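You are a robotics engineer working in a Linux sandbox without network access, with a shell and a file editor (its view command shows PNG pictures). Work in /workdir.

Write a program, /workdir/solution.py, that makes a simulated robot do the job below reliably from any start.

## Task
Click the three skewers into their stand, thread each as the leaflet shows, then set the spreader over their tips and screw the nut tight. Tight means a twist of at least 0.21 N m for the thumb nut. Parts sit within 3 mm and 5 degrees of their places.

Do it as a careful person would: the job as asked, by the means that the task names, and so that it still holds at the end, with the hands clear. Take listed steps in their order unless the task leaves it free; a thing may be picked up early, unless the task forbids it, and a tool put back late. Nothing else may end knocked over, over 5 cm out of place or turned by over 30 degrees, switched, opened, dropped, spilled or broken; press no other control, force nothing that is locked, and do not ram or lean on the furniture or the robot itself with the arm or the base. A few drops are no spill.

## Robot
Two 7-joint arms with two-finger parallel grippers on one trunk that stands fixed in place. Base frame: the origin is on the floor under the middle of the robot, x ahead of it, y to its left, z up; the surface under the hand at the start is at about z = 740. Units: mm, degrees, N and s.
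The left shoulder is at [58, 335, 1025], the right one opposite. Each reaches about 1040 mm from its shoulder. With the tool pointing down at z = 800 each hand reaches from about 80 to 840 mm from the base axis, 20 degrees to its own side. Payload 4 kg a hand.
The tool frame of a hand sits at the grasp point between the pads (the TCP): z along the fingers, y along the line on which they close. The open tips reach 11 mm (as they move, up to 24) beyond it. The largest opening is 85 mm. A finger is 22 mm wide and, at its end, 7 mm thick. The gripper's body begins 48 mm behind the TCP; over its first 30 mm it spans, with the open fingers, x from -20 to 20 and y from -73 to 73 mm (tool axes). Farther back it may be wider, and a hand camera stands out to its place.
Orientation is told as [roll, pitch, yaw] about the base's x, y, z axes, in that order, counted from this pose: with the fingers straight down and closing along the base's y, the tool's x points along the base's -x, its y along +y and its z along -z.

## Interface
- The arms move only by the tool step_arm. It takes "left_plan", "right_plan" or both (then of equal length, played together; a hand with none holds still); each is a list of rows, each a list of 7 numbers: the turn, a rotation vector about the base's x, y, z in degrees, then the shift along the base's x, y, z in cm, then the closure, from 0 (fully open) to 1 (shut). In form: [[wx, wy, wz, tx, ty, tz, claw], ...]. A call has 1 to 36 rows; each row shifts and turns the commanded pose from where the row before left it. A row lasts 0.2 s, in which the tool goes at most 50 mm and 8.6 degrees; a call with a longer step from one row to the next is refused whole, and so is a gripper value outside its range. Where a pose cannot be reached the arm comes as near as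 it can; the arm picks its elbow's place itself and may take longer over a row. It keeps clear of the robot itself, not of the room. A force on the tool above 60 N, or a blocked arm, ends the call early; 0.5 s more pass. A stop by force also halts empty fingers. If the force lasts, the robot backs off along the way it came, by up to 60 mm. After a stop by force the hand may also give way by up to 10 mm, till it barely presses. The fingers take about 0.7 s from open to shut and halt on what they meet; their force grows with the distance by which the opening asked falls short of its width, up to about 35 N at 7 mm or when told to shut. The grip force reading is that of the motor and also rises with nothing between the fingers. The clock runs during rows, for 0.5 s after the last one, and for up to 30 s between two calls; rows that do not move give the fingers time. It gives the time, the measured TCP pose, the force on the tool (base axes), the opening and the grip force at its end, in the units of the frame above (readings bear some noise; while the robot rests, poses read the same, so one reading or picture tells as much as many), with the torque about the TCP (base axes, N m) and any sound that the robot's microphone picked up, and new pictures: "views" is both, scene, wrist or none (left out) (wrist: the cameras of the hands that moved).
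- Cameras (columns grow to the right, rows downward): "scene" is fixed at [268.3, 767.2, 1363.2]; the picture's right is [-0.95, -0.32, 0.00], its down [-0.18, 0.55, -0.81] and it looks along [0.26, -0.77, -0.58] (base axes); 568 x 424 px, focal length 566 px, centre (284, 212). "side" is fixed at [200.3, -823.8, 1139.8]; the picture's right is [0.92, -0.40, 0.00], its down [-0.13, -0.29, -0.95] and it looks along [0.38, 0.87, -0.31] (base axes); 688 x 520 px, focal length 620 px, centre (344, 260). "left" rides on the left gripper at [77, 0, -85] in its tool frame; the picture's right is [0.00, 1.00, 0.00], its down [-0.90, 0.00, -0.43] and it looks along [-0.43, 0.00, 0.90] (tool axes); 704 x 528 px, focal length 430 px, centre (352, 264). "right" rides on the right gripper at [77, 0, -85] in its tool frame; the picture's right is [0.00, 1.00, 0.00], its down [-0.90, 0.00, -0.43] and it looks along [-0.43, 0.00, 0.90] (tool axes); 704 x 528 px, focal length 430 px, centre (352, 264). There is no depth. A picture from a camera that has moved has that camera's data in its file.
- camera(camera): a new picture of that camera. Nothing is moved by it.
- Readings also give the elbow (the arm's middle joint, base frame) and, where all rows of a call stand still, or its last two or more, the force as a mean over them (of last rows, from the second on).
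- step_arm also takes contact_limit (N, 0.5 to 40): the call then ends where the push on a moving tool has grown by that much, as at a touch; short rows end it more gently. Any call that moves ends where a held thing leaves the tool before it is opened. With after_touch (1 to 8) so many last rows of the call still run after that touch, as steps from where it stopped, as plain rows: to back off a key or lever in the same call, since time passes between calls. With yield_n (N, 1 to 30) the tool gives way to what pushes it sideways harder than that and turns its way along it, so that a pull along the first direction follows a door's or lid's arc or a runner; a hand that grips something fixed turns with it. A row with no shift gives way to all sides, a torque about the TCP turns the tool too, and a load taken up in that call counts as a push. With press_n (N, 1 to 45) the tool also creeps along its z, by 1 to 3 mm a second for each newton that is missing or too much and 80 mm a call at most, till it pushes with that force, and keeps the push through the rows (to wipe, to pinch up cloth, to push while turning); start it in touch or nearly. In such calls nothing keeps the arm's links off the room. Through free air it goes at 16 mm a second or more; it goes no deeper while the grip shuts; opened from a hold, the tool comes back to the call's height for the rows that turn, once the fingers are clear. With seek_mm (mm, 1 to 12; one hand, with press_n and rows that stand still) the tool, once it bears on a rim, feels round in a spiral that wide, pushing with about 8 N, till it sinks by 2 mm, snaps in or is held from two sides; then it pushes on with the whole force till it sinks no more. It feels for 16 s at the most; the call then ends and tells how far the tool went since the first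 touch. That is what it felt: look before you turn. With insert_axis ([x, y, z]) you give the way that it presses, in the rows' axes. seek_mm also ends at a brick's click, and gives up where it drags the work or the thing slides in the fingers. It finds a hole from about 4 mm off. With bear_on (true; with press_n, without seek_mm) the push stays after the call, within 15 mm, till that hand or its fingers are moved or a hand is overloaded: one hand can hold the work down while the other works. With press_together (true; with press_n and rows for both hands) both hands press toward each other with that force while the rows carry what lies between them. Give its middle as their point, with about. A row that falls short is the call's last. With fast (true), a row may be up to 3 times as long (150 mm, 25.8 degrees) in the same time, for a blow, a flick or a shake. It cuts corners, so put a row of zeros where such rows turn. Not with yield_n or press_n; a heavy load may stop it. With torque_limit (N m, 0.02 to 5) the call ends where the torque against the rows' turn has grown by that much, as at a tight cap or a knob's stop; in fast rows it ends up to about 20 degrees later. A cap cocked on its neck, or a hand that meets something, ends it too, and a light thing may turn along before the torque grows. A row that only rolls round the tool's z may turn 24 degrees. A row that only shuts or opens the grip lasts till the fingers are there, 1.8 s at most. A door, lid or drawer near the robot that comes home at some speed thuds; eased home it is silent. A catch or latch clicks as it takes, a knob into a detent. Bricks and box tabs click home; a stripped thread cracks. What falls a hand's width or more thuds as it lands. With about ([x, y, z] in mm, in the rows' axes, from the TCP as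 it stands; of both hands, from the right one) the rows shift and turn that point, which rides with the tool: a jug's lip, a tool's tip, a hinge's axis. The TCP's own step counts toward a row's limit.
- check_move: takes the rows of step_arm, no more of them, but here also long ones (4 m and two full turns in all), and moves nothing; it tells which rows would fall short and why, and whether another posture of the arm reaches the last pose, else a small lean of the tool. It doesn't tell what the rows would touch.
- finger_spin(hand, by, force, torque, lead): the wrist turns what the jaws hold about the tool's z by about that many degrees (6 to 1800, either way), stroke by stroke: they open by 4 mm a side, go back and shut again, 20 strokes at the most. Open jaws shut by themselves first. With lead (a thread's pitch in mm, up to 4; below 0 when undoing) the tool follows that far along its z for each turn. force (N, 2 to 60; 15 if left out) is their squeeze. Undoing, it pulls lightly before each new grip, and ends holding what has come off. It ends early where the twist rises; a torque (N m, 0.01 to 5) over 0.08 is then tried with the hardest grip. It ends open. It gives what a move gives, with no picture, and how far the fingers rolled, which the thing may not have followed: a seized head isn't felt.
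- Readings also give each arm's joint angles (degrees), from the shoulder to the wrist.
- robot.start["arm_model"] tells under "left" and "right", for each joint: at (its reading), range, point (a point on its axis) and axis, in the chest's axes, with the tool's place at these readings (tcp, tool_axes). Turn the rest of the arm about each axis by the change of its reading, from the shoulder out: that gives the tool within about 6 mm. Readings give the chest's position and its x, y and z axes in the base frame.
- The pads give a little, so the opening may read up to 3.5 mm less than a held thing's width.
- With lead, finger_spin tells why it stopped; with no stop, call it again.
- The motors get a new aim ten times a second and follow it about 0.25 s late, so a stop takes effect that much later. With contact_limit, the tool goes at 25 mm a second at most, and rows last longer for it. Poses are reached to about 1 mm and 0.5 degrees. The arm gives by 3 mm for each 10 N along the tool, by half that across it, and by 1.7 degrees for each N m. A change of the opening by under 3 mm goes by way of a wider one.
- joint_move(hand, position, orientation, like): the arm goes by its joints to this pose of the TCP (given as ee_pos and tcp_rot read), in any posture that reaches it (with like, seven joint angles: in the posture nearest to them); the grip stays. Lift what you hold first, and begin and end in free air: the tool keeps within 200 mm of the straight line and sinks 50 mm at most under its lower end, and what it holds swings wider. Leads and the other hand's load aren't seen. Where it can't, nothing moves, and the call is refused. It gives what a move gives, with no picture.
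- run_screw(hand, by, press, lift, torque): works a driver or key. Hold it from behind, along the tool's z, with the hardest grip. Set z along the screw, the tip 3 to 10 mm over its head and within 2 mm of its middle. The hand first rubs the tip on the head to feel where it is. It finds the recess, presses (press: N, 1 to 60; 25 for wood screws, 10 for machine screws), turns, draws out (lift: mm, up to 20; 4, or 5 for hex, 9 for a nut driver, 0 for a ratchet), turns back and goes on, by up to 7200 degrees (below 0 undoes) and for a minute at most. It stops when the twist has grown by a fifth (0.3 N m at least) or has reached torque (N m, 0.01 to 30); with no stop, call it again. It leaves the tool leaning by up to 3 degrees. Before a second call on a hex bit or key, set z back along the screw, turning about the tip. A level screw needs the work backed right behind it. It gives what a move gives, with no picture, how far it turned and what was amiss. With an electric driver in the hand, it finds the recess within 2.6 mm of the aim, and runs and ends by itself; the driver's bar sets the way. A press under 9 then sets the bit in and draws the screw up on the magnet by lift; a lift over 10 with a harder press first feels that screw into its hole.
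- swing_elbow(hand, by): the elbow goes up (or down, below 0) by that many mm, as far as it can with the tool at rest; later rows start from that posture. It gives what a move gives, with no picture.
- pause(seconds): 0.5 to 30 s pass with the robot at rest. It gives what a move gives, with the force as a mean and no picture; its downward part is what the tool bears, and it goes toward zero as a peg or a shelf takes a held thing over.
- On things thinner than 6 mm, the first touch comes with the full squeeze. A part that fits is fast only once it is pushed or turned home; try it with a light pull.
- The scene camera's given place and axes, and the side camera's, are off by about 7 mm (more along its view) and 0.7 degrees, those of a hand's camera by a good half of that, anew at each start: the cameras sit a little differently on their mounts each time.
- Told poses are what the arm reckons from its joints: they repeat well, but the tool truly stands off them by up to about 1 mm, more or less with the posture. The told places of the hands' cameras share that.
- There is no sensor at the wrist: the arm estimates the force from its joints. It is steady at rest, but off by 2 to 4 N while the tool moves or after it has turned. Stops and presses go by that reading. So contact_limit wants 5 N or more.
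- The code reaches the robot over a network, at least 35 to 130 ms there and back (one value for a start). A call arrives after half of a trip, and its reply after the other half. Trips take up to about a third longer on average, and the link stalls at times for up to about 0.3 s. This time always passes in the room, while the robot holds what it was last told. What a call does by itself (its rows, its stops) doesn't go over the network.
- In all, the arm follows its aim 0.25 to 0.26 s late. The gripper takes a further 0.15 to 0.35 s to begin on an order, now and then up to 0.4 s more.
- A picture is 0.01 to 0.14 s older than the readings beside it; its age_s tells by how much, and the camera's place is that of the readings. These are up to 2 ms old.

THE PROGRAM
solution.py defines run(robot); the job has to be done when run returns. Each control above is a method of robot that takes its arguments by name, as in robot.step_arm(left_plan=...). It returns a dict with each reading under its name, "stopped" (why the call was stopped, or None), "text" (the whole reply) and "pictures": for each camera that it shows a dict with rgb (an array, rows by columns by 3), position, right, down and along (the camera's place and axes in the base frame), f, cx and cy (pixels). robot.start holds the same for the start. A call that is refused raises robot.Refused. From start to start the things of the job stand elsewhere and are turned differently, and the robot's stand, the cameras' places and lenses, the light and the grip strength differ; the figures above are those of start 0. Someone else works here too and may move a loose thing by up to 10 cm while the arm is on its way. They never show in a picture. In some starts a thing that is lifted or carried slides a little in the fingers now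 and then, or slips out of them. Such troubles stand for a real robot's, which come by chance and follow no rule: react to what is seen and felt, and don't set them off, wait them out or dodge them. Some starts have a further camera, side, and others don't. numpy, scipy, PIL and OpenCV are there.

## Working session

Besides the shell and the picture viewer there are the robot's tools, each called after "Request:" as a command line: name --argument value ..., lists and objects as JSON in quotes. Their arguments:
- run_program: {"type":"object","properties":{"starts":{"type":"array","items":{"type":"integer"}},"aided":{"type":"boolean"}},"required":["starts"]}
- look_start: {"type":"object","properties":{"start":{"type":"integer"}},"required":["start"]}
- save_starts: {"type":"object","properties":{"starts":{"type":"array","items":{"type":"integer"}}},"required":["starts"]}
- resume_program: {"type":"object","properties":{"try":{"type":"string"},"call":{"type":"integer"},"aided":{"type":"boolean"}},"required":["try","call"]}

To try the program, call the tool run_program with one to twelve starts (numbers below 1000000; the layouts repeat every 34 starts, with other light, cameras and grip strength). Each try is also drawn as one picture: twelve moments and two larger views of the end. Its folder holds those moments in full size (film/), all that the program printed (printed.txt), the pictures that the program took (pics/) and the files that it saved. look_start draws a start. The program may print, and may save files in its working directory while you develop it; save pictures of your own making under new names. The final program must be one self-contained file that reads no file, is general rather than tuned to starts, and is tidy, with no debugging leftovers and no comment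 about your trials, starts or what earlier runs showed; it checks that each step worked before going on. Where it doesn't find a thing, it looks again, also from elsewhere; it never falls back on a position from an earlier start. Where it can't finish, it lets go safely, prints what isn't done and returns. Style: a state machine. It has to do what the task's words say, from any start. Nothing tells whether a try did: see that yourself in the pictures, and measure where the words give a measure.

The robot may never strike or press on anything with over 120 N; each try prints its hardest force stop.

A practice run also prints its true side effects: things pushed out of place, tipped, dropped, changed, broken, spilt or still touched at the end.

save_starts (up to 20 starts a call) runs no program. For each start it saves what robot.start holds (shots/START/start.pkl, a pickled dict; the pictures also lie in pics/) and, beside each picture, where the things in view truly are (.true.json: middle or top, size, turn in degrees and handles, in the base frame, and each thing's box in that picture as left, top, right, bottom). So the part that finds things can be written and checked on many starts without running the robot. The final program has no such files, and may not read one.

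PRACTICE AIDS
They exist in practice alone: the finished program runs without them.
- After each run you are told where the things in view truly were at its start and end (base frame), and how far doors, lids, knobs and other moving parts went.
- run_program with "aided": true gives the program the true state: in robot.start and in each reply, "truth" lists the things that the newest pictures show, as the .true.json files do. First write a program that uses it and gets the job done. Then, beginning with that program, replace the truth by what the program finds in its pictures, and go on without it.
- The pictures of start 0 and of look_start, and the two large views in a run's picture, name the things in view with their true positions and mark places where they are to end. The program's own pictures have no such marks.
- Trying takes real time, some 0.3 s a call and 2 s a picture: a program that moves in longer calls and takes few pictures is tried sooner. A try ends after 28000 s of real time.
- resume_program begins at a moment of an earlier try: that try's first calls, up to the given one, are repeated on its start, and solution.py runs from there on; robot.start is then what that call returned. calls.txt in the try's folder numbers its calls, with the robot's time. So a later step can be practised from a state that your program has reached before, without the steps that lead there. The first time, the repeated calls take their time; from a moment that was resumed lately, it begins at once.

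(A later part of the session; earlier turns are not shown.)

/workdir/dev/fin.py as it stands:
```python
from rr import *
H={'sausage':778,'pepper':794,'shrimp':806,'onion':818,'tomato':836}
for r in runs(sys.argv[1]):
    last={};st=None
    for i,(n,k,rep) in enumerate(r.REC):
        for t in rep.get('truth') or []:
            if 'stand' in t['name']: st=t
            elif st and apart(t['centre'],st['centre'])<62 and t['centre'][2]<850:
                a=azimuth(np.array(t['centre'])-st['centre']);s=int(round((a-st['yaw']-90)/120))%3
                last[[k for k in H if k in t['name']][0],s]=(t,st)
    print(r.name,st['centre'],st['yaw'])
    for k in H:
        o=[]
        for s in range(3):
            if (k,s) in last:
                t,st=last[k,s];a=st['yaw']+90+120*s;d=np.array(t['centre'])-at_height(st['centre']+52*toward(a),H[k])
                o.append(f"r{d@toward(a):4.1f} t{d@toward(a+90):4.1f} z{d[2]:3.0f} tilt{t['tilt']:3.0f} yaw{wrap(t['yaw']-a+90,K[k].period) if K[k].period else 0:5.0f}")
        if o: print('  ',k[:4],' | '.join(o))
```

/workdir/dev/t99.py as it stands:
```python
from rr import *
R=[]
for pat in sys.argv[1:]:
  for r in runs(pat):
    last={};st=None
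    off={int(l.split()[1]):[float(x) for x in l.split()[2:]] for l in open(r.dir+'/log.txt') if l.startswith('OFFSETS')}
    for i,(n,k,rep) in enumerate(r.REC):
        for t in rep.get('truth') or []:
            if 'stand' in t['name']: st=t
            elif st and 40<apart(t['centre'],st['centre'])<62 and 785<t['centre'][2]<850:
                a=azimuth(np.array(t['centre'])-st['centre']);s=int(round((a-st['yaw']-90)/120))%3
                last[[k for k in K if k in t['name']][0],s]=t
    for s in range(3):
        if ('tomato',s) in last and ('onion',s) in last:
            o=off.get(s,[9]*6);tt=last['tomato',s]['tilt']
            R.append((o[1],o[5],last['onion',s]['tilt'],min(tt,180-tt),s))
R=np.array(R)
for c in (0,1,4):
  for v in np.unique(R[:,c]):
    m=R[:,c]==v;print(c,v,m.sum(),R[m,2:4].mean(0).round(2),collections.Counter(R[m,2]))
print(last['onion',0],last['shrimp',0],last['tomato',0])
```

Request:
run_program --starts '[426,427,428,429,430,431,432,433,434,435]' --aided true

```text
start 426: the program ran to its end; ended at 1120 s after 395 calls; force stops 0; side effects: none; picture: runs/022_start426/film.png
truly, at the start (base frame, mm): skewer stand middle [581.0, 50.0, 817.0], turned -90.0 degrees; sausage round middle [418.0, 296.0, 750.0], turned 47.0 degrees; sausage round middle [341.0, -54.0, 750.0], turned -139.0 degrees; sausage round middle [420.0, 36.0, 750.0], turned 82.0 degrees; green pepper square middle [368.0, 156.0, 745.0], turned 155.0 degrees; green pepper square middle [627.0, 246.0, 751.0], turned -90.0 degrees; green pepper square middle [627.0, 184.0, 751.0], turned -81.0 degrees; curled shrimp middle [441.0, 107.0, 747.0], turned -145.0 degrees; curled shrimp middle [620.0, -280.0, 747.0], turned -128.0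 degrees; curled shrimp middle [409.0, -64.0, 747.0], turned -109.0 degrees; red onion square middle [679.0, -209.0, 746.0], turned -45.0 degrees; red onion square middle [623.0, -72.0, 752.0], turned 125.0 degrees; red onion square middle [613.0, -205.0, 746.0], turned -44.0 degrees; cherry tomato middle [504.0, -210.0, 754.0], turned 40.0 degrees; cherry tomato middle [548.0, -75.0, 758.0], turned -2.0 degrees; cherry tomato middle [726.0, -267.0, 752.0], turned 103.0 degrees
truly, at the end (base frame, mm): skewer stand middle [581.0, 50.0, 817.0], turned -90.0 degrees; sausage round middle [554.0, 95.0, 778.0], turned 33.0 degrees; sausage round middle [554.0, 6.0, 778.0], turned -144.0 degrees; sausage round middle [632.0, 50.0, 778.0], turned 77.0 degrees; green pepper square middle [556.0, 5.0, 794.0], turned 60.0 degrees; green pepper square middle [633.0, 50.0, 794.0], turned -90.0 degrees; green pepper square middle [556.0, 95.0, 794.0], turned -150.0 degrees; curled shrimp middle [634.0, 49.0, 806.0], turned -93.0 degrees; curled shrimp middle [553.0, 4.0, 806.0], turned 149.0 degrees; curled shrimp middle [554.0, 99.0, 806.0], turned 29.0 degrees; red onion square middle [634.0, 50.0, 818.0], turned -92.0 degrees; red onion square middle [555.0, 96.0, 818.0], turned 118.0 degrees; red onion square middle [554.0, 4.0, 818.0], turned -31.0 degrees; cherry tomato middle [555.0, 6.0, 836.0], turned 41.0 degrees; cherry tomato middle [555.0, 95.0, 836.0], turned 27.0 degrees; cherry tomato middle [632.0, 50.0, 836.0], turned 73.0 degrees
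Setback: the shrimp left the fingers.
The skewers are threaded, the spreader is on and the nut is tight.

start 427: the program ran to its end; ended at 1148 s after 425 calls; force stops 0; side effects: none; picture: runs/022_start427/film.png
truly, at the start (base frame, mm): skewer stand middle [586.0, -51.0, 817.0], turned -86.0 degrees; sausage round middle [397.0, 150.0, 750.0], turned 89.0 degrees; sausage round middle [422.0, 26.0, 750.0], turned -44.0 degrees; sausage round middle [624.0, 82.0, 756.0], turned 1.0 degrees; green pepper square middle [502.0, 102.0, 751.0], turned 174.0 degrees; green pepper square middle [599.0, 150.0, 751.0], turned -124.0 degrees; green pepper square middle [350.0, -46.0, 745.0], turned -9.0 degrees; curled shrimp middle [747.0, -211.0, 753.0], turned -112.0 degrees; curled shrimp middle [490.0, -311.0, 747.0], turned -154.0 degrees; curled shrimp middle [777.0, -323.0, 747.0], turned -179.0 degrees; red onion square middle [670.0, -308.0, 746.0], turned 81.0 degrees; red onion square middle [693.0, -203.0, 752.0], turned 171.0 degrees; red onion square middle [594.0, -188.0, 752.0], turned 36.0 degrees; cherry tomato middle [416.0, -41.0, 752.0], turned -136.0 degrees; cherry tomato middle [372.0, -187.0, 752.0], turned 165.0 degrees; cherry tomato middle [556.0, -271.0, 758.0], turned 111.0 degrees
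truly, at the end (base frame, mm): skewer stand middle [586.0, -51.0, 817.0], turned -86.0 degrees; sausage round middle [563.0, -96.0, 778.0], turned -8.0 degrees; sausage round middle [638.0, -48.0, 778.0], turned -47.0 degrees; sausage round middle [556.0, -7.0, 778.0], turned -51.0 degrees; green pepper square middle [562.0, -98.0, 794.0], turned 154.0 degrees; green pepper square middle [557.0, -6.0, 794.0], turned -147.0 degrees; green pepper square middle [638.0, -47.0, 794.0], turned 3.0 degrees; curled shrimp middle [640.0, -48.0, 806.0], turned -88.0 degrees; curled shrimp middle [557.0, -5.0, 806.0], turned 32.0 degrees; curled shrimp middle [560.0, -99.0, 806.0], turned 151.0 degrees; red onion square middle [562.0, -98.0, 818.0], turned 62.0 degrees; red onion square middle [557.0, -6.0, 818.0], turned -57.0 degrees; red onion square middle [639.0, -48.0, 818.0], turned 3.0 degrees; cherry tomato middle [557.0, -8.0, 836.0], turned 179.0 degrees; cherry tomato middle [563.0, -97.0, 836.0], turned -163.0 degrees; cherry tomato middle [637.0, -47.0, 836.0], turned 94.0 degrees
The skewers are threaded, the spreader is on and the nut is tight.

start 428: the program ran to its end; ended at 1068 s after 373 calls; force stops 0; side effects: none; picture: runs/022_start428/film.png
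truly, at the start (base frame, mm): skewer stand middle [581.0, 0.0, 817.0], turned -90.0 degrees; sausage round middle [398.0, 143.0, 750.0], turned 81.0 degrees; sausage round middle [398.0, -53.0, 750.0], turned -167.0 degrees; sausage round middle [502.0, 119.0, 756.0], turned 114.0 degrees; green pepper square middle [566.0, 190.0, 751.0], turned -150.0 degrees; green pepper square middle [627.0, 196.0, 751.0], turned -90.0 degrees; green pepper square middle [483.0, 198.0, 751.0], turned 160.0 degrees; curled shrimp middle [423.0, -291.0, 747.0], turned -30.0 degrees; curled shrimp middle [753.0, -199.0, 753.0], turned 0.0 degrees; curled shrimp middle [541.0, -258.0, 747.0], turned 152.0 degrees; red onion square middle [447.0, 32.0, 746.0], turned 28.0 degrees; red onion square middle [716.0, -305.0, 746.0], turned -179.0 degrees; red onion square middle [469.0, -223.0, 751.0], turned 61.0 degrees; cherry tomato middle [582.0, -175.0, 758.0], turned 7.0 degrees; cherry tomato middle [671.0, -132.0, 758.0], turned -125.0 degrees; cherry tomato middle [760.0, -128.0, 758.0], turned -79.0 degrees
truly, at the end (base frame, mm): skewer stand middle [552.0, -7.0, 817.0], turned -89.0 degrees; sausage round middle [526.0, -52.0, 778.0], turned -31.0 degrees; sausage round middle [603.0, -7.0, 778.0], turned -145.0 degrees; sausage round middle [525.0, 37.0, 778.0], turned 100.0 degrees; green pepper square middle [603.0, -7.0, 794.0], turned -91.0 degrees; green pepper square middle [524.0, 38.0, 794.0], turned -150.0 degrees; green pepper square middle [527.0, -52.0, 794.0], turned 61.0 degrees; curled shrimp middle [605.0, -8.0, 806.0], turned -93.0 degrees; curled shrimp middle [525.0, 39.0, 806.0], turned 29.0 degrees; curled shrimp middle [524.0, -54.0, 806.0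], turned 152.0 degrees; red onion square middle [525.0, 38.0, 818.0], turned 30.0 degrees; red onion square middle [605.0, -6.0, 818.0], turned -178.0 degrees; red onion square middle [526.0, -54.0, 818.0], turned 60.0 degrees; cherry tomato middle [525.0, 37.0, 836.0], turned 70.0 degrees; cherry tomato middle [603.0, -7.0, 836.0], turned -155.0 degrees; cherry tomato middle [527.0, -53.0, 836.0], turned -64.0 degrees
The skewers are threaded, the spreader is on and the nut is tight.

start 429: the program ran to its end; ended at 1366 s after 498 calls; force stops 0; side effects: none; picture: runs/022_start429/film.png
truly, at the start (base frame, mm): skewer stand middle [631.0, 50.0, 817.0], turned -90.0 degrees; sausage round middle [537.0, 192.0, 756.0], turned 177.0 degrees; sausage round middle [511.0, -26.0, 750.0], turned -64.0 degrees; sausage round middle [396.0, 79.0, 750.0], turned -16.0 degrees; green pepper square middle [681.0, 263.0, 751.0], turned 106.0 degrees; green pepper square middle [608.0, 246.0, 751.0], turned -124.0 degrees; green pepper square middle [460.0, 294.0, 745.0], turned -3.0 degrees; curled shrimp middle [449.0, -70.0, 747.0], turned -172.0 degrees; curled shrimp middle [697.0, -81.0, 753.0], turned 59.0 degrees; curled shrimp middle [376.0, -78.0, 747.0], turned 48.0 degrees; red onion square middle [471.0, 127.0, 746.0], turned 88.0 degrees; red onion square middle [684.0, -144.0, 752.0], turned 6.0 degrees; red onion square middle [650.0, -222.0, 746.0], turned -75.0 degrees; cherry tomato middle [890.0, -237.0, 752.0], turned -174.0 degrees; cherry tomato middle [520.0, -258.0, 752.0], turned 20.0 degrees; cherry tomato middle [576.0, -90.0, 758.0], turned -76.0 degrees
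truly, at the end (base frame, mm): skewer stand middle [631.0, 50.0, 817.0], turned -90.0 degrees; sausage round middle [604.0, 4.0, 778.0], turned -117.0 degrees; sausage round middle [682.0, 50.0, 778.0], turned -64.0 degrees; sausage round middle [605.0, 94.0, 778.0], turned -22.0 degrees; green pepper square middle [682.0, 50.0, 794.0], turned 90.0 degrees; green pepper square middle [604.0, 4.0, 794.0], turned -119.0 degrees; green pepper square middle [604.0, 94.0, 794.0], turned -61.0 degrees; curled shrimp middle [684.0, 50.0, 806.0], turned -88.0 degrees; curled shrimp middle [602.0, 3.0, 806.0], turned 150.0 degrees; curled shrimp middle [604.0, 98.0, 806.0], turned 31.0 degrees; red onion square middle [605.0, 96.0, 818.0], turned 27.0 degrees; red onion square middle [683.0, 50.0, 818.0], turned -1.0 degrees; red onion square middle [604.0, 4.0, 818.0], turned -31.0 degrees; cherry tomato middle [605.0, 5.0, 836.0], turned -113.0 degrees; cherry tomato middle [605.0, 94.0, 836.0], turned 51.0 degrees; cherry tomato middle [682.0, 49.0, 836.0], turned -132.0 degrees
Setback: the sausage left the fingers.
Setback: the onion left the fingers.
Setback: the onion left the fingers.
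The skewers are threaded, the spreader is on and the nut is tight.

start 430: the program ran to its end; ended at 1180 s after 414 calls; force stops 0; side effects: none; picture: runs/022_start430/film.png
truly, at the start (base frame, mm): skewer stand middle [631.0, 50.0, 817.0], turned -90.0 degrees; sausage round middle [736.0, 179.0, 756.0], turned -162.0 degrees; sausage round middle [408.0, 261.0, 750.0], turned 156.0 degrees; sausage round middle [544.0, 204.0, 756.0], turned 21.0 degrees; green pepper square middle [612.0, 214.0, 751.0], turned -10.0 degrees; green pepper square middle [729.0, 234.0, 751.0], turned 2.0 degrees; green pepper square middle [793.0, -82.0, 751.0], turned 175.0 degrees; curled shrimp middle [544.0, -151.0, 753.0], turned 173.0 degrees; curled shrimp middle [595.0, -232.0, 747.0], turned 47.0 degrees; curled shrimp middle [403.0, -64.0, 747.0], turned -136.0 degrees; red onion square middle [615.0, -146.0, 752.0], turned -99.0 degrees; red onion square middle [717.0, -67.0, 752.0], turned 67.0 degrees; red onion square middle [538.0, -63.0, 752.0], turned -3.0 degrees; cherry tomato middle [466.0, -230.0, 752.0], turned -149.0 degrees; cherry tomato middle [676.0, -252.0, 752.0], turned -154.0 degrees; cherry tomato middle [749.0, -268.0, 752.0], turned -34.0 degrees
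truly, at the end (base frame, mm): skewer stand middle [631.0, 50.0, 817.0], turned -90.0 degrees; sausage round middle [605.0, 96.0, 778.0], turned -178.0 degrees; sausage round middle [605.0, 6.0, 778.0], turned 144.0 degrees; sausage round middle [683.0, 51.0, 778.0], turned 48.0 degrees; green pepper square middle [605.0, 96.0, 794.0], turned -60.0 degrees; green pepper square middle [683.0, 50.0, 794.0], turned 0.0 degrees; green pepper square middle [605.0, 4.0, 794.0], turned -119.0 degrees; curled shrimp middle [605.0, 98.0, 806.0], turned 30.0 degrees; curled shrimp middle [602.0, 3.0, 806.0], turned 147.0 degrees; curled shrimp middle [685.0, 50.0, 806.0], turned -91.0 degrees; red onion square middle [604.0, 5.0, 818.0], turned -119.0 degrees; red onion square middle [605.0, 96.0, 818.0], turned 29.0 degrees; red onion square middle [684.0, 49.0, 818.0], turned 88.0 degrees; cherry tomato middle [606.0, 5.0, 836.0], turned -151.0 degrees; cherry tomato middle [605.0, 95.0, 836.0], turned -113.0 degrees; cherry tomato middle [683.0, 50.0, 836.0], turned -50.0 degrees
The skewers are threaded, the spreader is on and the nut is tight.

start 431: the program ran to its end; ended at 1182 s after 418 calls; force stops 0; side effects: none; picture: runs/022_start431/film.png
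truly, at the start (base frame, mm): skewer stand middle [631.0, 0.0, 817.0], turned -90.0 degrees; sausage round middle [474.0, 78.0, 750.0], turned -97.0 degrees; sausage round middle [449.0, 208.0, 750.0], turned -147.0 degrees; sausage round middle [539.0, 193.0, 756.0], turned -167.0 degrees; green pepper square middle [563.0, 128.0, 751.0], turned -7.0 degrees; green pepper square middle [638.0, 188.0, 751.0], turned -30.0 degrees; green pepper square middle [683.0, 124.0, 751.0], turned 55.0 degrees; curled shrimp middle [425.0, -46.0, 747.0], turned 151.0 degrees; curled shrimp middle [459.0, -211.0, 747.0], turned -155.0 degrees; curled shrimp middle [504.0, -3.0, 747.0], turned -138.0 degrees; red onion square middle [517.0, -309.0, 746.0], turned 83.0 degrees; red onion square middle [611.0, -298.0, 746.0], turned 130.0 degrees; red onion square middle [596.0, -239.0, 750.0], turned -127.0 degrees; cherry tomato middle [732.0, -196.0, 758.0], turned -105.0 degrees; cherry tomato middle [581.0, -121.0, 758.0], turned -165.0 degrees; cherry tomato middle [830.0, -249.0, 752.0], turned 69.0 degrees
truly, at the end (base frame, mm): skewer stand middle [631.0, 0.0, 817.0], turned -90.0 degrees; sausage round middle [684.0, 1.0, 778.0], turned -180.0 degrees; sausage round middle [605.0, -44.0, 778.0], turned -166.0 degrees; sausage round middle [605.0, 46.0, 778.0], turned 173.0 degrees; green pepper square middle [605.0, 45.0, 794.0], turned -59.0 degrees; green pepper square middle [605.0, -45.0, 794.0], turned -31.0 degrees; green pepper square middle [683.0, 0.0, 794.0], turned 89.0 degrees; curled shrimp middle [685.0, 1.0, 806.0], turned -87.0 degrees; curled shrimp middle [605.0, 48.0, 806.0], turned 33.0 degrees; curled shrimp middle [603.0, -46.0, 806.0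], turned 151.0 degrees; red onion square middle [604.0, 46.0, 818.0], turned -151.0 degrees; red onion square middle [684.0, -1.0, 818.0], turned -179.0 degrees; red onion square middle [605.0, -46.0, 818.0], turned -120.0 degrees; cherry tomato middle [683.0, 0.0, 836.0], turned -150.0 degrees; cherry tomato middle [605.0, 45.0, 836.0], turned -87.0 degrees; cherry tomato middle [606.0, -45.0, 836.0], turned 115.0 degrees
Setback: the onion left the fingers.
The skewers are threaded, the spreader is on and the nut is tight.

start 432: the program ran to its end; ended at 1133 s after 396 calls; force stops 0; side effects: none; picture: runs/022_start432/film.png
truly, at the start (base frame, mm): skewer stand middle [631.0, -100.0, 817.0], turned -90.0 degrees; sausage round middle [678.0, 92.0, 756.0], turned -80.0 degrees; sausage round middle [599.0, -232.0, 756.0], turned 37.0 degrees; sausage round middle [589.0, 106.0, 756.0], turned -115.0 degrees; green pepper square middle [776.0, 50.0, 751.0], turned -10.0 degrees; green pepper square middle [401.0, 157.0, 745.0], turned 132.0 degrees; green pepper square middle [677.0, 34.0, 751.0], turned -81.0 degrees; curled shrimp middle [473.0, -204.0, 747.0], turned -39.0 degrees; curled shrimp middle [455.0, -345.0, 747.0], turned 143.0 degrees; curled shrimp middle [701.0, -462.0, 747.0], turned -107.0 degrees; red onion square middle [670.0, -221.0, 752.0], turned 50.0 degrees; red onion square middle [561.0, -353.0, 746.0], turned 167.0 degrees; red onion square middle [562.0, -290.0, 752.0], turned 113.0 degrees; cherry tomato middle [499.0, -120.0, 752.0], turned -152.0 degrees; cherry tomato middle [647.0, -397.0, 752.0], turned -130.0 degrees; cherry tomato middle [759.0, -265.0, 758.0], turned -65.0 degrees
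truly, at the end (base frame, mm): skewer stand middle [631.0, -100.0, 817.0], turned -90.0 degrees; sausage round middle [605.0, -53.0, 778.0], turned 173.0 degrees; sausage round middle [605.0, -145.0, 778.0], turned 74.0 degrees; sausage round middle [683.0, -100.0, 778.0], turned -177.0 degrees; green pepper square middle [604.0, -54.0, 794.0], turned -61.0 degrees; green pepper square middle [604.0, -145.0, 794.0], turned 149.0 degrees; green pepper square middle [683.0, -100.0, 794.0], turned -89.0 degrees; curled shrimp middle [685.0, -100.0, 806.0], turned -92.0 degrees; curled shrimp middle [606.0, -52.0, 806.0], turned 29.0 degrees; curled shrimp middle [603.0, -146.0, 806.0], turned 150.0 degrees; red onion square middle [684.0, -100.0, 818.0], turned -1.0 degrees; red onion square middle [604.0, -145.0, 818.0], turned 149.0 degrees; red onion square middle [605.0, -54.0, 818.0], turned 30.0 degrees; cherry tomato middle [606.0, -144.0, 836.0], turned -138.0 degrees; cherry tomato middle [606.0, -55.0, 836.0], turned -160.0 degrees; cherry tomato middle [682.0, -100.0, 836.0], turned -100.0 degrees
The skewers are threaded, the spreader is on and the nut is tight.

start 433: the program ran to its end; ended at 1086 s after 382 calls; force stops 0; side effects: none; picture: runs/022_start433/film.png
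truly, at the start (base frame, mm): skewer stand middle [631.0, 50.0, 817.0], turned -90.0 degrees; sausage round middle [546.0, 172.0, 756.0], turned -176.0 degrees; sausage round middle [683.0, 191.0, 756.0], turned -131.0 degrees; sausage round middle [464.0, 283.0, 750.0], turned 125.0 degrees; green pepper square middle [595.0, 245.0, 751.0], turned 38.0 degrees; green pepper square middle [788.0, 229.0, 751.0], turned -180.0 degrees; green pepper square middle [435.0, 26.0, 745.0], turned 43.0 degrees; curled shrimp middle [387.0, -182.0, 747.0], turned 82.0 degrees; curled shrimp middle [553.0, -143.0, 753.0], turned 10.0 degrees; curled shrimp middle [725.0, -146.0, 753.0], turned -101.0 degrees; red onion square middle [750.0, -69.0, 752.0], turned -7.0 degrees; red onion square middle [509.0, -8.0, 746.0], turned 50.0 degrees; red onion square middle [471.0, -167.0, 746.0], turned 96.0 degrees; cherry tomato middle [739.0, -315.0, 752.0], turned 178.0 degrees; cherry tomato middle [639.0, -252.0, 752.0], turned 84.0 degrees; cherry tomato middle [638.0, -205.0, 752.0], turned 174.0 degrees
truly, at the end (base frame, mm): skewer stand middle [631.0, 50.0, 817.0], turned -90.0 degrees; sausage round middle [605.0, 95.0, 778.0], turned -180.0 degrees; sausage round middle [684.0, 50.0, 778.0], turned -136.0 degrees; sausage round middle [605.0, 4.0, 778.0], turned 159.0 degrees; green pepper square middle [605.0, 95.0, 794.0], turned -59.0 degrees; green pepper square middle [682.0, 49.0, 794.0], turned -180.0 degrees; green pepper square middle [605.0, 5.0, 794.0], turned 59.0 degrees; curled shrimp middle [603.0, 4.0, 806.0], turned 148.0 degrees; curled shrimp middle [604.0, 98.0, 806.0], turned 27.0 degrees; curled shrimp middle [685.0, 51.0, 806.0], turned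 -89.0 degrees; red onion square middle [604.0, 5.0, 818.0], turned -30.0 degrees; red onion square middle [684.0, 49.0, 818.0], turned 90.0 degrees; red onion square middle [605.0, 96.0, 818.0], turned 121.0 degrees; cherry tomato middle [605.0, 95.0, 836.0], turned -107.0 degrees; cherry tomato middle [605.0, 6.0, 836.0], turned 85.0 degrees; cherry tomato middle [683.0, 50.0, 836.0], turned 143.0 degrees
The skewers are threaded, the spreader is on and the nut is tight.

start 434: the program ran to its end; ended at 1261 s after 465 calls; force stops 0; side effects: none; picture: runs/022_start434/film.png
truly, at the start (base frame, mm): skewer stand middle [581.0, 0.0, 817.0], turned -90.0 degrees; sausage round middle [392.0, 272.0, 750.0], turned -176.0 degrees; sausage round middle [373.0, 11.0, 750.0], turned -78.0 degrees; sausage round middle [406.0, -133.0, 750.0], turned -40.0 degrees; green pepper square middle [503.0, 139.0, 751.0], turned -155.0 degrees; green pepper square middle [507.0, 212.0, 751.0], turned 157.0 degrees; green pepper square middle [588.0, 125.0, 751.0], turned -172.0 degrees; curled shrimp middle [457.0, -64.0, 747.0], turned 156.0 degrees; curled shrimp middle [365.0, -202.0, 747.0], turned 129.0 degrees; curled shrimp middle [474.0, -255.0, 747.0], turned 2.0 degrees; red onion square middle [736.0, -208.0, 752.0], turned 15.0 degrees; red onion square middle [622.0, -212.0, 752.0], turned -40.0 degrees; red onion square middle [714.0, -321.0, 746.0], turned 113.0 degrees; cherry tomato middle [556.0, -273.0, 752.0], turned -34.0 degrees; cherry tomato middle [638.0, -301.0, 752.0], turned -65.0 degrees; cherry tomato middle [755.0, -115.0, 758.0], turned -83.0 degrees
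truly, at the end (base frame, mm): skewer stand middle [581.0, 0.0, 817.0], turned -90.0 degrees; sausage round middle [554.0, -46.0, 778.0], turned 34.0 degrees; sausage round middle [634.0, 1.0, 778.0], turned -79.0 degrees; sausage round middle [555.0, 45.0, 778.0], turned 76.0 degrees; green pepper square middle [632.0, -1.0, 794.0], turned -179.0 degrees; green pepper square middle [555.0, 45.0, 794.0], turned 121.0 degrees; green pepper square middle [555.0, -45.0, 794.0], turned 149.0 degrees; curled shrimp middle [634.0, -1.0, 806.0], turned -91.0 degrees; curled shrimp middle [553.0, -47.0, 806.0], turned 150.0 degrees; curled shrimp middle [555.0, 48.0, 806.0], turned 29.0 degrees; red onion square middle [554.0, 46.0, 818.0], turned 117.0 degrees; red onion square middle [555.0, -45.0, 818.0], turned -32.0 degrees; red onion square middle [634.0, 0.0, 818.0], turned 89.0 degrees; cherry tomato middle [555.0, 44.0, 836.0], turned 26.0 degrees; cherry tomato middle [632.0, 0.0, 836.0], turned -85.0 degrees; cherry tomato middle [555.0, -45.0, 836.0], turned -83.0 degrees
Setback: the sausage left the fingers.
Setback: the fingers did not get hold of the onion.
The skewers are threaded, the spreader is on and the nut is tight.

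start 435: the program ran to its end; ended at 1105 s after 400 calls; force stops 0; side effects: none; picture: runs/022_start435/film.png
truly, at the start (base frame, mm): skewer stand middle [581.0, 0.0, 817.0], turned -90.0 degrees; sausage round middle [592.0, 212.0, 756.0], turned 180.0 degrees; sausage round middle [511.0, 167.0, 756.0], turned 111.0 degrees; sausage round middle [413.0, 29.0, 750.0], turned 68.0 degrees; green pepper square middle [585.0, 120.0, 751.0], turned -71.0 degrees; green pepper square middle [359.0, 218.0, 745.0], turned -164.0 degrees; green pepper square middle [411.0, 146.0, 745.0], turned -123.0 degrees; curled shrimp middle [569.0, -165.0, 753.0], turned 40.0 degrees; curled shrimp middle [709.0, -365.0, 747.0], turned 73.0 degrees; curled shrimp middle [360.0, -201.0, 747.0], turned -49.0 degrees; red onion square middle [505.0, -194.0, 752.0], turned -2.0 degrees; red onion square middle [380.0, -126.0, 746.0], turned -122.0 degrees; red onion square middle [751.0, -263.0, 746.0], turned 133.0 degrees; cherry tomato middle [629.0, -196.0, 758.0], turned -128.0 degrees; cherry tomato middle [675.0, -142.0, 758.0], turned -130.0 degrees; cherry tomato middle [756.0, -193.0, 758.0], turned 8.0 degrees
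truly, at the end (base frame, mm): skewer stand middle [581.0, 0.0, 817.0], turned -90.0 degrees; sausage round middle [554.0, -46.0, 778.0], turned 93.0 degrees; sausage round middle [555.0, 45.0, 778.0], turned 92.0 degrees; sausage round middle [633.0, 1.0, 778.0], turned 62.0 degrees; green pepper square middle [555.0, -46.0, 794.0], turned -120.0 degrees; green pepper square middle [633.0, 0.0, 794.0], turned -92.0 degrees; green pepper square middle [555.0, 45.0, 794.0], turned -153.0 degrees; curled shrimp middle [552.0, -46.0, 806.0], turned 148.0 degrees; curled shrimp middle [555.0, 48.0, 806.0], turned 28.0 degrees; curled shrimp middle [635.0, -1.0, 806.0], turned -93.0 degrees; red onion square middle [555.0, 46.0, 818.0], turned 121.0 degrees; red onion square middle [554.0, -44.0, 818.0], turned -119.0 degrees; red onion square middle [634.0, 0.0, 818.0], turned 88.0 degrees; cherry tomato middle [556.0, 45.0, 836.0], turned -68.0 degrees; cherry tomato middle [632.0, 0.0, 836.0], turned -157.0 degrees; cherry tomato middle [555.0, -44.0, 836.0], turned 8.0 degrees
Setback: the sausage left the fingers.
The skewers are threaded, the spreader is on and the nut is tight.
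```

```bash
cd /workdir; grep -n "INJECTED POP\|heard\|== press_home" runs/022_*/log.txt | head -60; cd dev; python fin.py 022 | tail -40
```

```text
runs/022_start426/log.txt:54:   #37 110.2 l n17 contact_limit=8 [632.9, 55.4, 836.7] F [0.2, -3.5, 0.1] op 4.7 j [  3  54 -27  69   3  53  69] {'stopped': 'stopped in row 16 (left hand): the force on the tool changed', 'heard': 'snap'}
runs/022_start426/log.txt:92:   #59 161.5 l n17 contact_limit=8 [548.2, 99.4, 837.6] F [-1.2, -0.4, 0.3] op 4.7 j [ 19  34  -6 108   4  16   1] {'stopped': 'stopped in row 17 (left hand): the force on the tool changed', 'heard': 'snap'}
runs/022_start426/log.txt:130:   #81 212.2 l n17 contact_limit=8 [548.0, 9.2, 838.0] F [-0.4, -0.2, 1.2] op 4.7 j [ 32  37  -2 100   9  19 -12] {'stopped': 'stopped in row 17 (left hand): the force on the tool changed', 'heard': 'snap'}
runs/022_start427/log.txt:54:   #37 105.2 l n17 contact_limit=8 [638.2, -39.2, 836.9] F [-0.2, -0.7, 1.2] op 4.8 j [  6  58 -31  67  -1  44  66] {'stopped': 'stopped in row 17 (left hand): the force on the tool changed', 'heard': 'snap'}
runs/022_start427/log.txt:92:   #59 158.3 r n17 contact_limit=8 [553.2, -8.9, 838.0] F [1.2, 0.0, 0.5] op 4.8 j [ 30  39  -8  95  24  27 -38] {'stopped': 'stopped in row 17 (right hand): the force on the tool change', 'heard': 'snap'}
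runs/022_start427/log.txt:130:   #81 209.8 r n17 contact_limit=8 [558.3, -99.0, 837.3] F [0.7, 0.8, 1.0] op 4.8 j [ 20  35  -8 105  22  20 -26] {'stopped': 'stopped in row 17 (right hand): the force on the tool change', 'heard': 'snap'}
runs/022_start428/log.txt:57:   #37 114.7 r n17 contact_limit=8 [604.4, -9.2, 837.3] F [0.4, 0.4, 0.7] op 4.9 j [  9  56 -27  64   5  60  78] {'stopped': 'stopped in row 17 (right hand): the force on the tool change', 'heard': 'snap'}
runs/022_start428/log.txt:95:   #59 165.9 r n17 contact_limit=8 [521.7, 37.0, 837.2] F [0.4, -0.7, 1.0] op 4.9 j [ 46  39   5  94  11  28 -36] {'stopped': 'stopped in row 16 (right hand): the force on the tool change', 'heard': 'snap'}
runs/022_start428/log.txt:133:   #81 217.2 r n17 contact_limit=8 [517.3, -52.4, 838.0] F [1.4, -0.1, 0.5] op 4.9 j [ 62  36  27 114  29   8 -70] {'stopped': 'stopped in row 17 (right hand): the force on the tool change', 'heard': 'snap'}
runs/022_start429/log.txt:54:   #37 113.1 r n17 contact_limit=8 [684.0, 44.8, 837.5] F [1.8, -1.1, 3.2] op 4.7 j [ 11  72 -30  32   0  74  84] {'stopped': 'stopped in row 17 (right hand): the force on the tool change', 'heard': 'snap'}
runs/022_start429/log.txt:92:   #59 167.0 l n17 contact_limit=8 [598.7, 98.4, 837.6] F [0.7, -0.6, 1.0] op 4.7 j [ 14  37  -9 108   8   3   1] {'stopped': 'stopped in row 16 (left hand): the force on the tool changed', 'heard': 'snap'}
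runs/022_start429/log.txt:130:   #81 216.0 l n17 contact_limit=8 [600.1, 6.4, 837.0] F [-0.8, 0.0, 0.8] op 4.7 j [ 34  42   0  88  14  29 -30] {'stopped': 'stopped in row 16 (left hand): the force on the tool changed', 'heard': 'snap'}
runs/022_start429/log.txt:450:  INJECTED POP [-26.4  45.7 141.4]
runs/022_start429/log.txt:457:   #256 612.8 l n3 [604.0, 96.4, 889.8] F [-0.3, -0.5, -0.2] op 4.7 j [ 12  44 -17  72  10  61  30] {'heard': 'pop'}
runs/022_start429/log.txt:461:== press_home [11 shrimp] cpu 114
runs/022_start429/log.txt:471:== press_home [11 shrimp] cpu 116
runs/022_start429/log.txt:478:   #271 639.4 l n4 contact_limit=8 [604.2, 96.2, 879.5] F [0.1, 0.8, 0.0] op 4.7 j [ 13  45 -16  72  10  59  30] {'stopped': 'stopped in row 2 (left hand): the force on the tool changed ', 'heard': 'snap'}
runs/022_start429/log.txt:551:   #312 726.1 l n20 [537.9, 103.1, 935.9] F [0.1, 0.7, 0.0] op 0.0 j [  8  30 -15  90  -3  50  43] {'stopped': 'stopped in row 11 (left hand): the held thing left the tool;', 'heard': 'thud'}
runs/022_start429/log.txt:599:   #344 803.0 r n10 [678.3, 40.9, 935.6] F [0.0, -0.8, -0.3] op 0.0 j [ 37  50   4  51   8  62 -37] {'stopped': 'stopped in row 10 (right hand): the held thing left the tool', 'heard': 'thud'}
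runs/022_start430/log.txt:53:   #36 112.4 l n17 contact_limit=8 [683.1, 56.9, 866.9] F [-0.9, -1.0, -0.2] op 4.9 j [ -4  61 -38  57   3  59  74] {'stopped': 'stopped in row 10 (left hand): the force on the tool changed', 'heard': 'snap'}
runs/022_start430/log.txt:91:   #58 163.1 l n17 contact_limit=8 [598.3, 99.1, 836.3] F [-0.6, -0.7, -1.8] op 4.9 j [ 14  37  -8 108   5   4   4] {'stopped': 'stopped in row 17 (left hand): the force on the tool changed', 'heard': 'snap'}
runs/022_start430/log.txt:129:   #80 214.5 r n17 contact_limit=8 [598.5, 3.9, 837.1] F [0.0, 0.4, -0.1] op 4.9 j [ 43  41  10  97  17  13 -38] {'stopped': 'stopped in row 16 (right hand): the force on the tool change', 'heard': 'snap'}
runs/022_start430/log.txt:606:  INJECTED POP [-26.4 -45.7 141.4]
runs/022_start430/log.txt:613:   #320 756.8 r n3 [604.3, 4.7, 890.2] F [-1.2, 0.0, -1.0] op 4.9 j [ 18  52 -28  59  21  69  16] {'heard': 'pop'}
runs/022_start430/log.txt:617:== press_home [18 spreader] cpu 123
runs/022_start430/log.txt:628:== press_home [18 spreader] cpu 125
runs/022_start430/log.txt:638:== press_home [18 spreader] cpu 126
runs/022_start430/log.txt:646:   #344 804.0 r n4 contact_limit=8 [604.2, 4.2, 879.9] F [0.0, -0.4, 1.0] op 4.9 j [ 18  52 -27  60  21  67  17] {'stopped': 'stopped in row 2 (right hand): the force on the tool changed', 'heard': 'snap'}
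runs/022_start431/log.txt:54:   #37 117.8 l n17 contact_limit=8 [683.1, 7.4, 835.9] F [0.0, -0.9, 1.6] op 4.8 j [ -5  68 -45  58   3  51  77] {'stopped': 'stopped in row 17 (left hand): the force on the tool changed', 'heard': 'snap'}
runs/022_start431/log.txt:93:   #60 174.9 l n5 press_n=10 seek_mm=4 insert_axis=[0, 0, -1] [597.8, 48.6, 836.5] F [1.2, 1.5, 0.1] op 4.8 j [ 23  38  -4 106  10   2  -6] {'stopped': 'stopped in row 5 (left hand): it sank and bears again, or is', 'the left tool went since the first touch': '[-1.3, 0.7, -0.9]', 'heard': 'snap'}
runs/022_start431/log.txt:131:   #82 228.4 r n17 contact_limit=8 [599.8, -47.6, 837.1] F [-0.3, -0.1, -0.5] op 4.8 j [ 23  38  -4 104   7   6  -2] {'stopped': 'stopped in row 17 (right hand): the force on the tool change', 'heard': 'snap'}
runs/022_start431/log.txt:685:  INJECTED POP [ 51.3   0.  141.4]
runs/022_start431/log.txt:692:   #370 883.1 r n4 [682.3, 0.2, 890.4] F [1.2, -0.8, -0.9] op 4.8 j [ 27  61  -6  34   8  80 -31] {'heard': 'pop'}
runs/022_start431/log.txt:696:== press_home [18 spreader] cpu 140
runs/022_start431/log.txt:703:   #378 895.9 r n4 contact_limit=8 [682.6, 0.5, 879.6] F [-0.6, 0.3, 0.0] op 4.8 j [ 27  61  -5  35   7  78 -31] {'stopped': 'stopped in row 3 (right hand): the force on the tool changed', 'heard': 'snap'}
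runs/022_start432/log.txt:57:   #40 135.2 r n17 contact_limit=8 [684.6, -104.8, 837.0] F [-0.7, 0.5, 2.2] op 4.8 j [ -3  66 -31  47  -1  72  94] {'stopped': 'stopped in row 17 (right hand): the force on the tool change', 'heard': 'snap'}
runs/022_start432/log.txt:95:   #62 188.5 r n17 contact_limit=8 [600.5, -55.6, 837.0] F [-0.1, -1.2, 0.9] op 4.8 j [ 37  38  10 103   9  10 -25] {'stopped': 'stopped in row 16 (right hand): the force on the tool change', 'heard': 'snap'}
runs/022_start432/log.txt:133:   #84 239.9 r n17 contact_limit=8 [597.3, -149.0, 836.3] F [0.4, 1.6, -0.9] op 4.8 j [  4  36 -14 112  -3   0  19] {'stopped': 'stopped in row 17 (right hand): the force on the tool change', 'heard': 'snap'}
runs/022_start432/log.txt:203:  INJECTED POP [ 51.3   0.  141.4]
runs/022_start432/log.txt:211:   #126 341.5 r n3 [682.1, -99.0, 888.2] F [0.0, 0.2, 0.2] op 4.8 j [ 21  52   1  53   1  69 -21] {'heard': 'pop'}
runs/022_start432/log.txt:215:== press_home [5 sausage] cpu 58
runs/022_start432/log.txt:222:   #134 354.5 r n4 contact_limit=8 [681.1, -99.5, 879.9] F [-0.5, -1.2, 0.5] op 4.8 j [ 21  53   1  53   1  68 -21] {'stopped': 'stopped in row 2 (right hand): the force on the tool changed', 'heard': 'snap'}
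runs/022_start433/log.txt:53:   #36 107.5 r n5 press_n=10 seek_mm=4 insert_axis=[0, 0, -1] [683.8, 42.5, 835.0] F [-1.1, 0.7, 2.7] op 4.7 j [  1  66 -35  56  -8  50  80] {'stopped': 'stopped in row 5 (right hand): it sank and bears again, or i', 'the right tool went since the first touch': '[-0.7, -0.3, -16.9]', 'heard': 'snap'}
runs/022_start433/log.txt:91:   #58 165.1 l n17 contact_limit=8 [599.6, 98.0, 836.8] F [-0.6, -1.1, 2.2] op 4.7 j [ 12  37 -11 108  23   3 -12] {'stopped': 'stopped in row 17 (left hand): the force on the tool changed', 'heard': 'snap'}
runs/022_start433/log.txt:129:   #80 215.9 l n17 contact_limit=8 [596.9, 6.6, 836.4] F [0.5, 0.4, 0.4] op 4.7 j [ 41  40   6 101  41  11 -61] {'stopped': 'stopped in row 17 (left hand): the force on the tool changed', 'heard': 'snap'}
runs/022_start434/log.txt:53:   #36 113.4 l n17 contact_limit=8 [634.3, 3.6, 837.7] F [-0.1, -0.9, -0.3] op 4.7 j [  6  62 -36  55  13  64  74] {'stopped': 'stopped in row 17 (left hand): the force on the tool changed', 'heard': 'snap'}
runs/022_start434/log.txt:91:   #58 163.8 l n17 contact_limit=8 [551.0, 46.9, 837.9] F [0.4, -0.2, 0.4] op 4.7 j [ 23  37  -9 102  15  21 -13] {'stopped': 'stopped in row 17 (left hand): the force on the tool changed', 'heard': 'snap'}
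runs/022_start434/log.txt:129:   #80 216.0 r n17 contact_limit=8 [549.8, -47.4, 838.4] F [0.2, -1.0, 0.1] op 4.7 j [ 23  36  -9 102  16  20 -14] {'stopped': 'stopped in row 16 (right hand): the force on the tool change', 'heard': 'snap'}
runs/022_start434/log.txt:198:  INJECTED POP [-26.4 -45.7 141.4]
runs/022_start434/log.txt:205:   #120 303.1 r n3 [553.4, -45.8, 887.7] F [-0.8, 0.0, 0.0] op 4.7 j [ 16  42 -21  78  14  58  20] {'heard': 'pop'}
runs/022_start434/log.txt:209:== press_home [5 sausage] cpu 57
runs/022_start434/log.txt:219:== press_home [5 sausage] cpu 58
runs/022_start434/log.txt:230:== press_home [5 sausage] cpu 59
runs/022_start434/log.txt:238:   #144 352.5 r n4 contact_limit=8 [553.3, -47.1, 879.8] F [-1.6, 0.3, 0.8] op 4.7 j [ 18  42 -18  79  11  56  22] {'stopped': 'stopped in row 2 (right hand): the force on the tool changed', 'heard': 'snap'}
runs/022_start435/log.txt:53:   #36 113.3 r n17 contact_limit=8 [633.5, -1.3, 837.2] F [0.1, -1.0, 0.2] op 4.8 j [ 10  60 -28  55   6  64  78] {'stopped': 'stopped in row 17 (right hand): the force on the tool change', 'heard': 'snap'}
runs/022_start435/log.txt:91:   #58 163.1 r n17 contact_limit=8 [552.7, 44.9, 837.0] F [-0.6, -0.6, -0.8] op 4.8 j [ 37  41  -1  90   8  28 -16] {'stopped': 'stopped in row 17 (right hand): the force on the tool change', 'heard': 'snap'}
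runs/022_start435/log.txt:129:   #80 212.2 r n17 contact_limit=8 [545.9, -46.5, 835.8] F [0.6, -0.5, 1.3] op 4.8 j [ 51  36  21 114  21   0 -44] {'stopped': 'stopped in row 17 (right hand): the force on the tool change', 'heard': 'snap'}
   pepp r-1.0 t-0.0 z  0 tilt  0 yaw    0 | r-0.4 t 1.4 z  0 tilt  0 yaw   -1 | r 1.3 t-0.4 z  0 tilt  0 yaw    1
   shri r 1.0 t 0.0 z  0 tilt  0 yaw    2 | r 3.1 t-0.6 z  0 tilt  0 yaw    1 | r 3.2 t-1.6 z  0 tilt  0 yaw    0
   onio r 0.0 t 0.0 z  0 tilt  5 yaw   -1 | r 0.8 t-0.5 z  0 tilt  5 yaw   -3 | r 1.3 t-0.4 z  0 tilt  6 yaw   -1
   toma r-1.0 t-1.0 z  0 tilt  5 yaw    0 | r-0.9 t 0.5 z  0 tilt  5 yaw    0 | r-0.0 t-0.0 z  0 tilt  6 yaw    0
430 [631.0, 50.0, 817.0] -90.0
   saus r 0.0 t 1.0 z  0 tilt  0 yaw    0 | r 0.8 t-0.5 z  0 tilt  0 yaw    0 | r-0.9 t-0.5 z  0 tilt  0 yaw    0
   pepp r 0.0 t 0.0 z  0 tilt  0 yaw    0 | r 0.8 t-0.5 z  0 tilt  0 yaw    0 | r 0.8 t 0.5 z  0 tilt  0 yaw    1
   shri r 2.0 t 0.0 z  0 tilt  0 yaw   -1 | r 2.6 t-1.5 z  0 tilt  0 yaw    0 | r 3.2 t-1.6 z  0 tilt  0 yaw   -3
   onio r 1.0 t-1.0 z  0 tilt  5 yaw   -2 | r 0.8 t-0.5 z  0 tilt  5 yaw   -1 | r 0.5 t-0.9 z  0 tilt  5 yaw    1
   toma r 0.0 t 0.0 z  0 tilt  5 yaw    0 | r-0.0 t 0.0 z  0 tilt  5 yaw    0 | r-0.5 t 0.8 z  0 tilt  5 yaw    0
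431 [631.0, 0.0, 817.0] -90.0
   saus r 1.0 t 1.0 z  0 tilt  0 yaw    0 | r 0.8 t-0.5 z  0 tilt  0 yaw    0 | r-0.9 t-0.5 z  0 tilt  0 yaw    0
   pepp r 0.0 t 0.0 z  0 tilt  0 yaw   -1 | r-0.0 t 0.0 z  0 tilt  0 yaw    1 | r-0.0 t-0.0 z  0 tilt  0 yaw   -1
   shri r 2.0 t 1.0 z  0 tilt  0 yaw    3 | r 2.6 t-1.5 z  0 tilt  0 yaw    3 | r 1.8 t-1.2 z  0 tilt  0 yaw    1
   onio r 1.0 t-1.0 z  0 tilt  5 yaw    1 | r 1.3 t 0.4 z  0 tilt  5 yaw   -1 | r 0.8 t 0.5 z  0 tilt  5 yaw    0
   toma r 0.0 t 0.0 z  0 tilt  5 yaw    0 | r-0.0 t 0.0 z  0 tilt  5 yaw    0 | r-0.5 t 0.8 z  0 tilt  5 yaw    0
432 [631.0, -100.0, 817.0] -90.0
   saus r 0.0 t 0.0 z  0 tilt  0 yaw    0 | r 1.7 t-1.0 z  0 tilt  0 yaw    0 | r-0.0 t-0.0 z  0 tilt  0 yaw    0
   pepp r 0.0 t 0.0 z  0 tilt  0 yaw    1 | r 1.3 t 0.4 z  0 tilt  0 yaw   -1 | r 0.5 t-0.9 z  0 tilt  0 yaw   -1
   shri r 2.0 t 0.0 z  0 tilt  0 yaw   -2 | r 2.1 t-2.3 z  0 tilt  0 yaw   -1 | r 1.8 t-1.2 z  0 tilt  0 yaw    0
   onio r 1.0 t 0.0 z  0 tilt  4 yaw   -1 | r 0.8 t-0.5 z  0 tilt  4 yaw    0 | r 0.5 t-0.9 z  0 tilt  5 yaw   -1
   toma r-1.0 t-0.0 z  0 tilt  4 yaw    0 | r-0.5 t-0.8 z  0 tilt  4 yaw    0 | r-1.4 t 0.3 z  0 tilt  5 yaw    0
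433 [631.0, 50.0, 817.0] -90.0
   saus r 1.0 t 0.0 z  0 tilt  0 yaw    0 | r-0.0 t 0.0 z  0 tilt  0 yaw    0 | r 0.8 t 0.5 z  0 tilt  0 yaw    0
   pepp r-1.0 t-1.0 z  0 tilt  0 yaw    0 | r-0.0 t 0.0 z  0 tilt  0 yaw    1 | r-0.0 t-0.0 z  0 tilt  0 yaw   -1
   shri r 2.0 t 1.0 z  0 tilt  0 yaw    1 | r 3.1 t-0.6 z  0 tilt  0 yaw   -3 | r 1.8 t-1.2 z  0 tilt  0 yaw   -2
   onio r 1.0 t-1.0 z  0 tilt  5 yaw    0 | r 0.8 t-0.5 z  0 tilt  5 yaw    1 | r 0.5 t-0.9 z  0 tilt  5 yaw    0
   toma r 0.0 t 0.0 z  0 tilt  5 yaw    0 | r-0.0 t 0.0 z  0 tilt  5 yaw    0 | r-0.9 t-0.5 z  0 tilt  5 yaw    0
434 [581.0, 0.0, 817.0] -90.0
   saus r 1.0 t 1.0 z  0 tilt  0 yaw    0 | r-0.0 t 0.0 z  0 tilt  0 yaw    0 | r 1.3 t-0.4 z  0 tilt  0 yaw    0
   pepp r-1.0 t-1.0 z  0 tilt  0 yaw    1 | r-0.0 t 0.0 z  0 tilt  0 yaw    1 | r-0.0 t-0.0 z  0 tilt  0 yaw   -1
   shri r 1.0 t-1.0 z  0 tilt  0 yaw   -1 | r 2.6 t-1.5 z  0 tilt  0 yaw   -1 | r 2.7 t-0.7 z  0 tilt  0 yaw    0
   onio r 1.0 t 0.0 z  0 tilt  5 yaw   -1 | r 1.3 t 0.4 z  0 tilt  5 yaw   -3 | r-0.0 t-0.0 z  0 tilt  5 yaw   -2
   toma r-1.0 t-0.0 z  0 tilt  5 yaw    0 | r-0.9 t 0.5 z  0 tilt  5 yaw    0 | r-0.0 t-0.0 z  0 tilt  5 yaw    0
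435 [581.0, 0.0, 817.0] -90.0
   saus r 0.0 t 1.0 z  0 tilt  0 yaw    0 | r-0.0 t 0.0 z  0 tilt  0 yaw    0 | r 1.3 t-0.4 z  0 tilt  0 yaw    0
   pepp r 0.0 t 0.0 z  0 tilt  0 yaw   -2 | r-0.0 t 0.0 z  0 tilt  0 yaw   -3 | r 0.8 t 0.5 z  0 tilt  0 yaw    0
   shri r 2.0 t-1.0 z  0 tilt  0 yaw   -3 | r 2.6 t-1.5 z  0 tilt  0 yaw   -2 | r 2.3 t-2.1 z  0 tilt  0 yaw   -2
   onio r 1.0 t 0.0 z  0 tilt  4 yaw   -2 | r 0.8 t-0.5 z  0 tilt  5 yaw    1 | r-0.4 t-1.4 z  0 tilt  5 yaw    1
   toma r-1.0 t-0.0 z  0 tilt  4 yaw    0 | r-0.5 t-0.8 z  0 tilt  5 yaw    0 | r-0.9 t-0.5 z  0 tilt  5 yaw    0
```

```bash
cd /workdir/dev; python t99.py 022 | tail -40; cat ../build.sh
```

```text
0 9 30 [4.83 4.83] Counter({np.int64(5): 23, np.int64(4): 6, np.int64(6): 1})
1 9 30 [4.83 4.83] Counter({np.int64(5): 23, np.int64(4): 6, np.int64(6): 1})
4 0 10 [4.6 4.6] Counter({np.int64(5): 6, np.int64(4): 4})
4 1 10 [4.9 4.9] Counter({np.int64(5): 9, np.int64(4): 1})
4 2 10 [5. 5.] Counter({np.int64(5): 8, np.int64(4): 1, np.int64(6): 1})
{'name': 'red onion square', 'centre': [634.0, 0.0, 818.0], 'size': [30.0, 30.0, 13.0], 'yaw': 88.0, 'tilt': 4, 'foot_top_z': [810.0, 826.0]} {'name': 'curled shrimp', 'centre': [635.0, -1.0, 806.0], 'size': [40.0, 36.0, 13.0], 'yaw': -93.0, 'tilt': 0, 'foot_top_z': [799.0, 812.0]} {'name': 'cherry tomato', 'centre': [632.0, 0.0, 836.0], 'size': [28.0, 28.0, 24.0], 'yaw': -157.0, 'tilt': 4, 'foot_top_z': [823.0, 850.0]}
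cd /workdir; cat src/p[0-9]*.py > dev/sol.py
if [ "$1" = dev ]; then (cat dev/sol.py; echo "DROP={}; STOP=20; SPECIAL={}; MODES={}; CAP=1700; FORCE=0; ASKEW=0; POP={}; SLIPON=0; RANGE=(15,65); $2"; cat dev/devtail.py) > solution.py; fi
if [ "$1" = final ]; then cp dev/sol.py solution.py; fi
```

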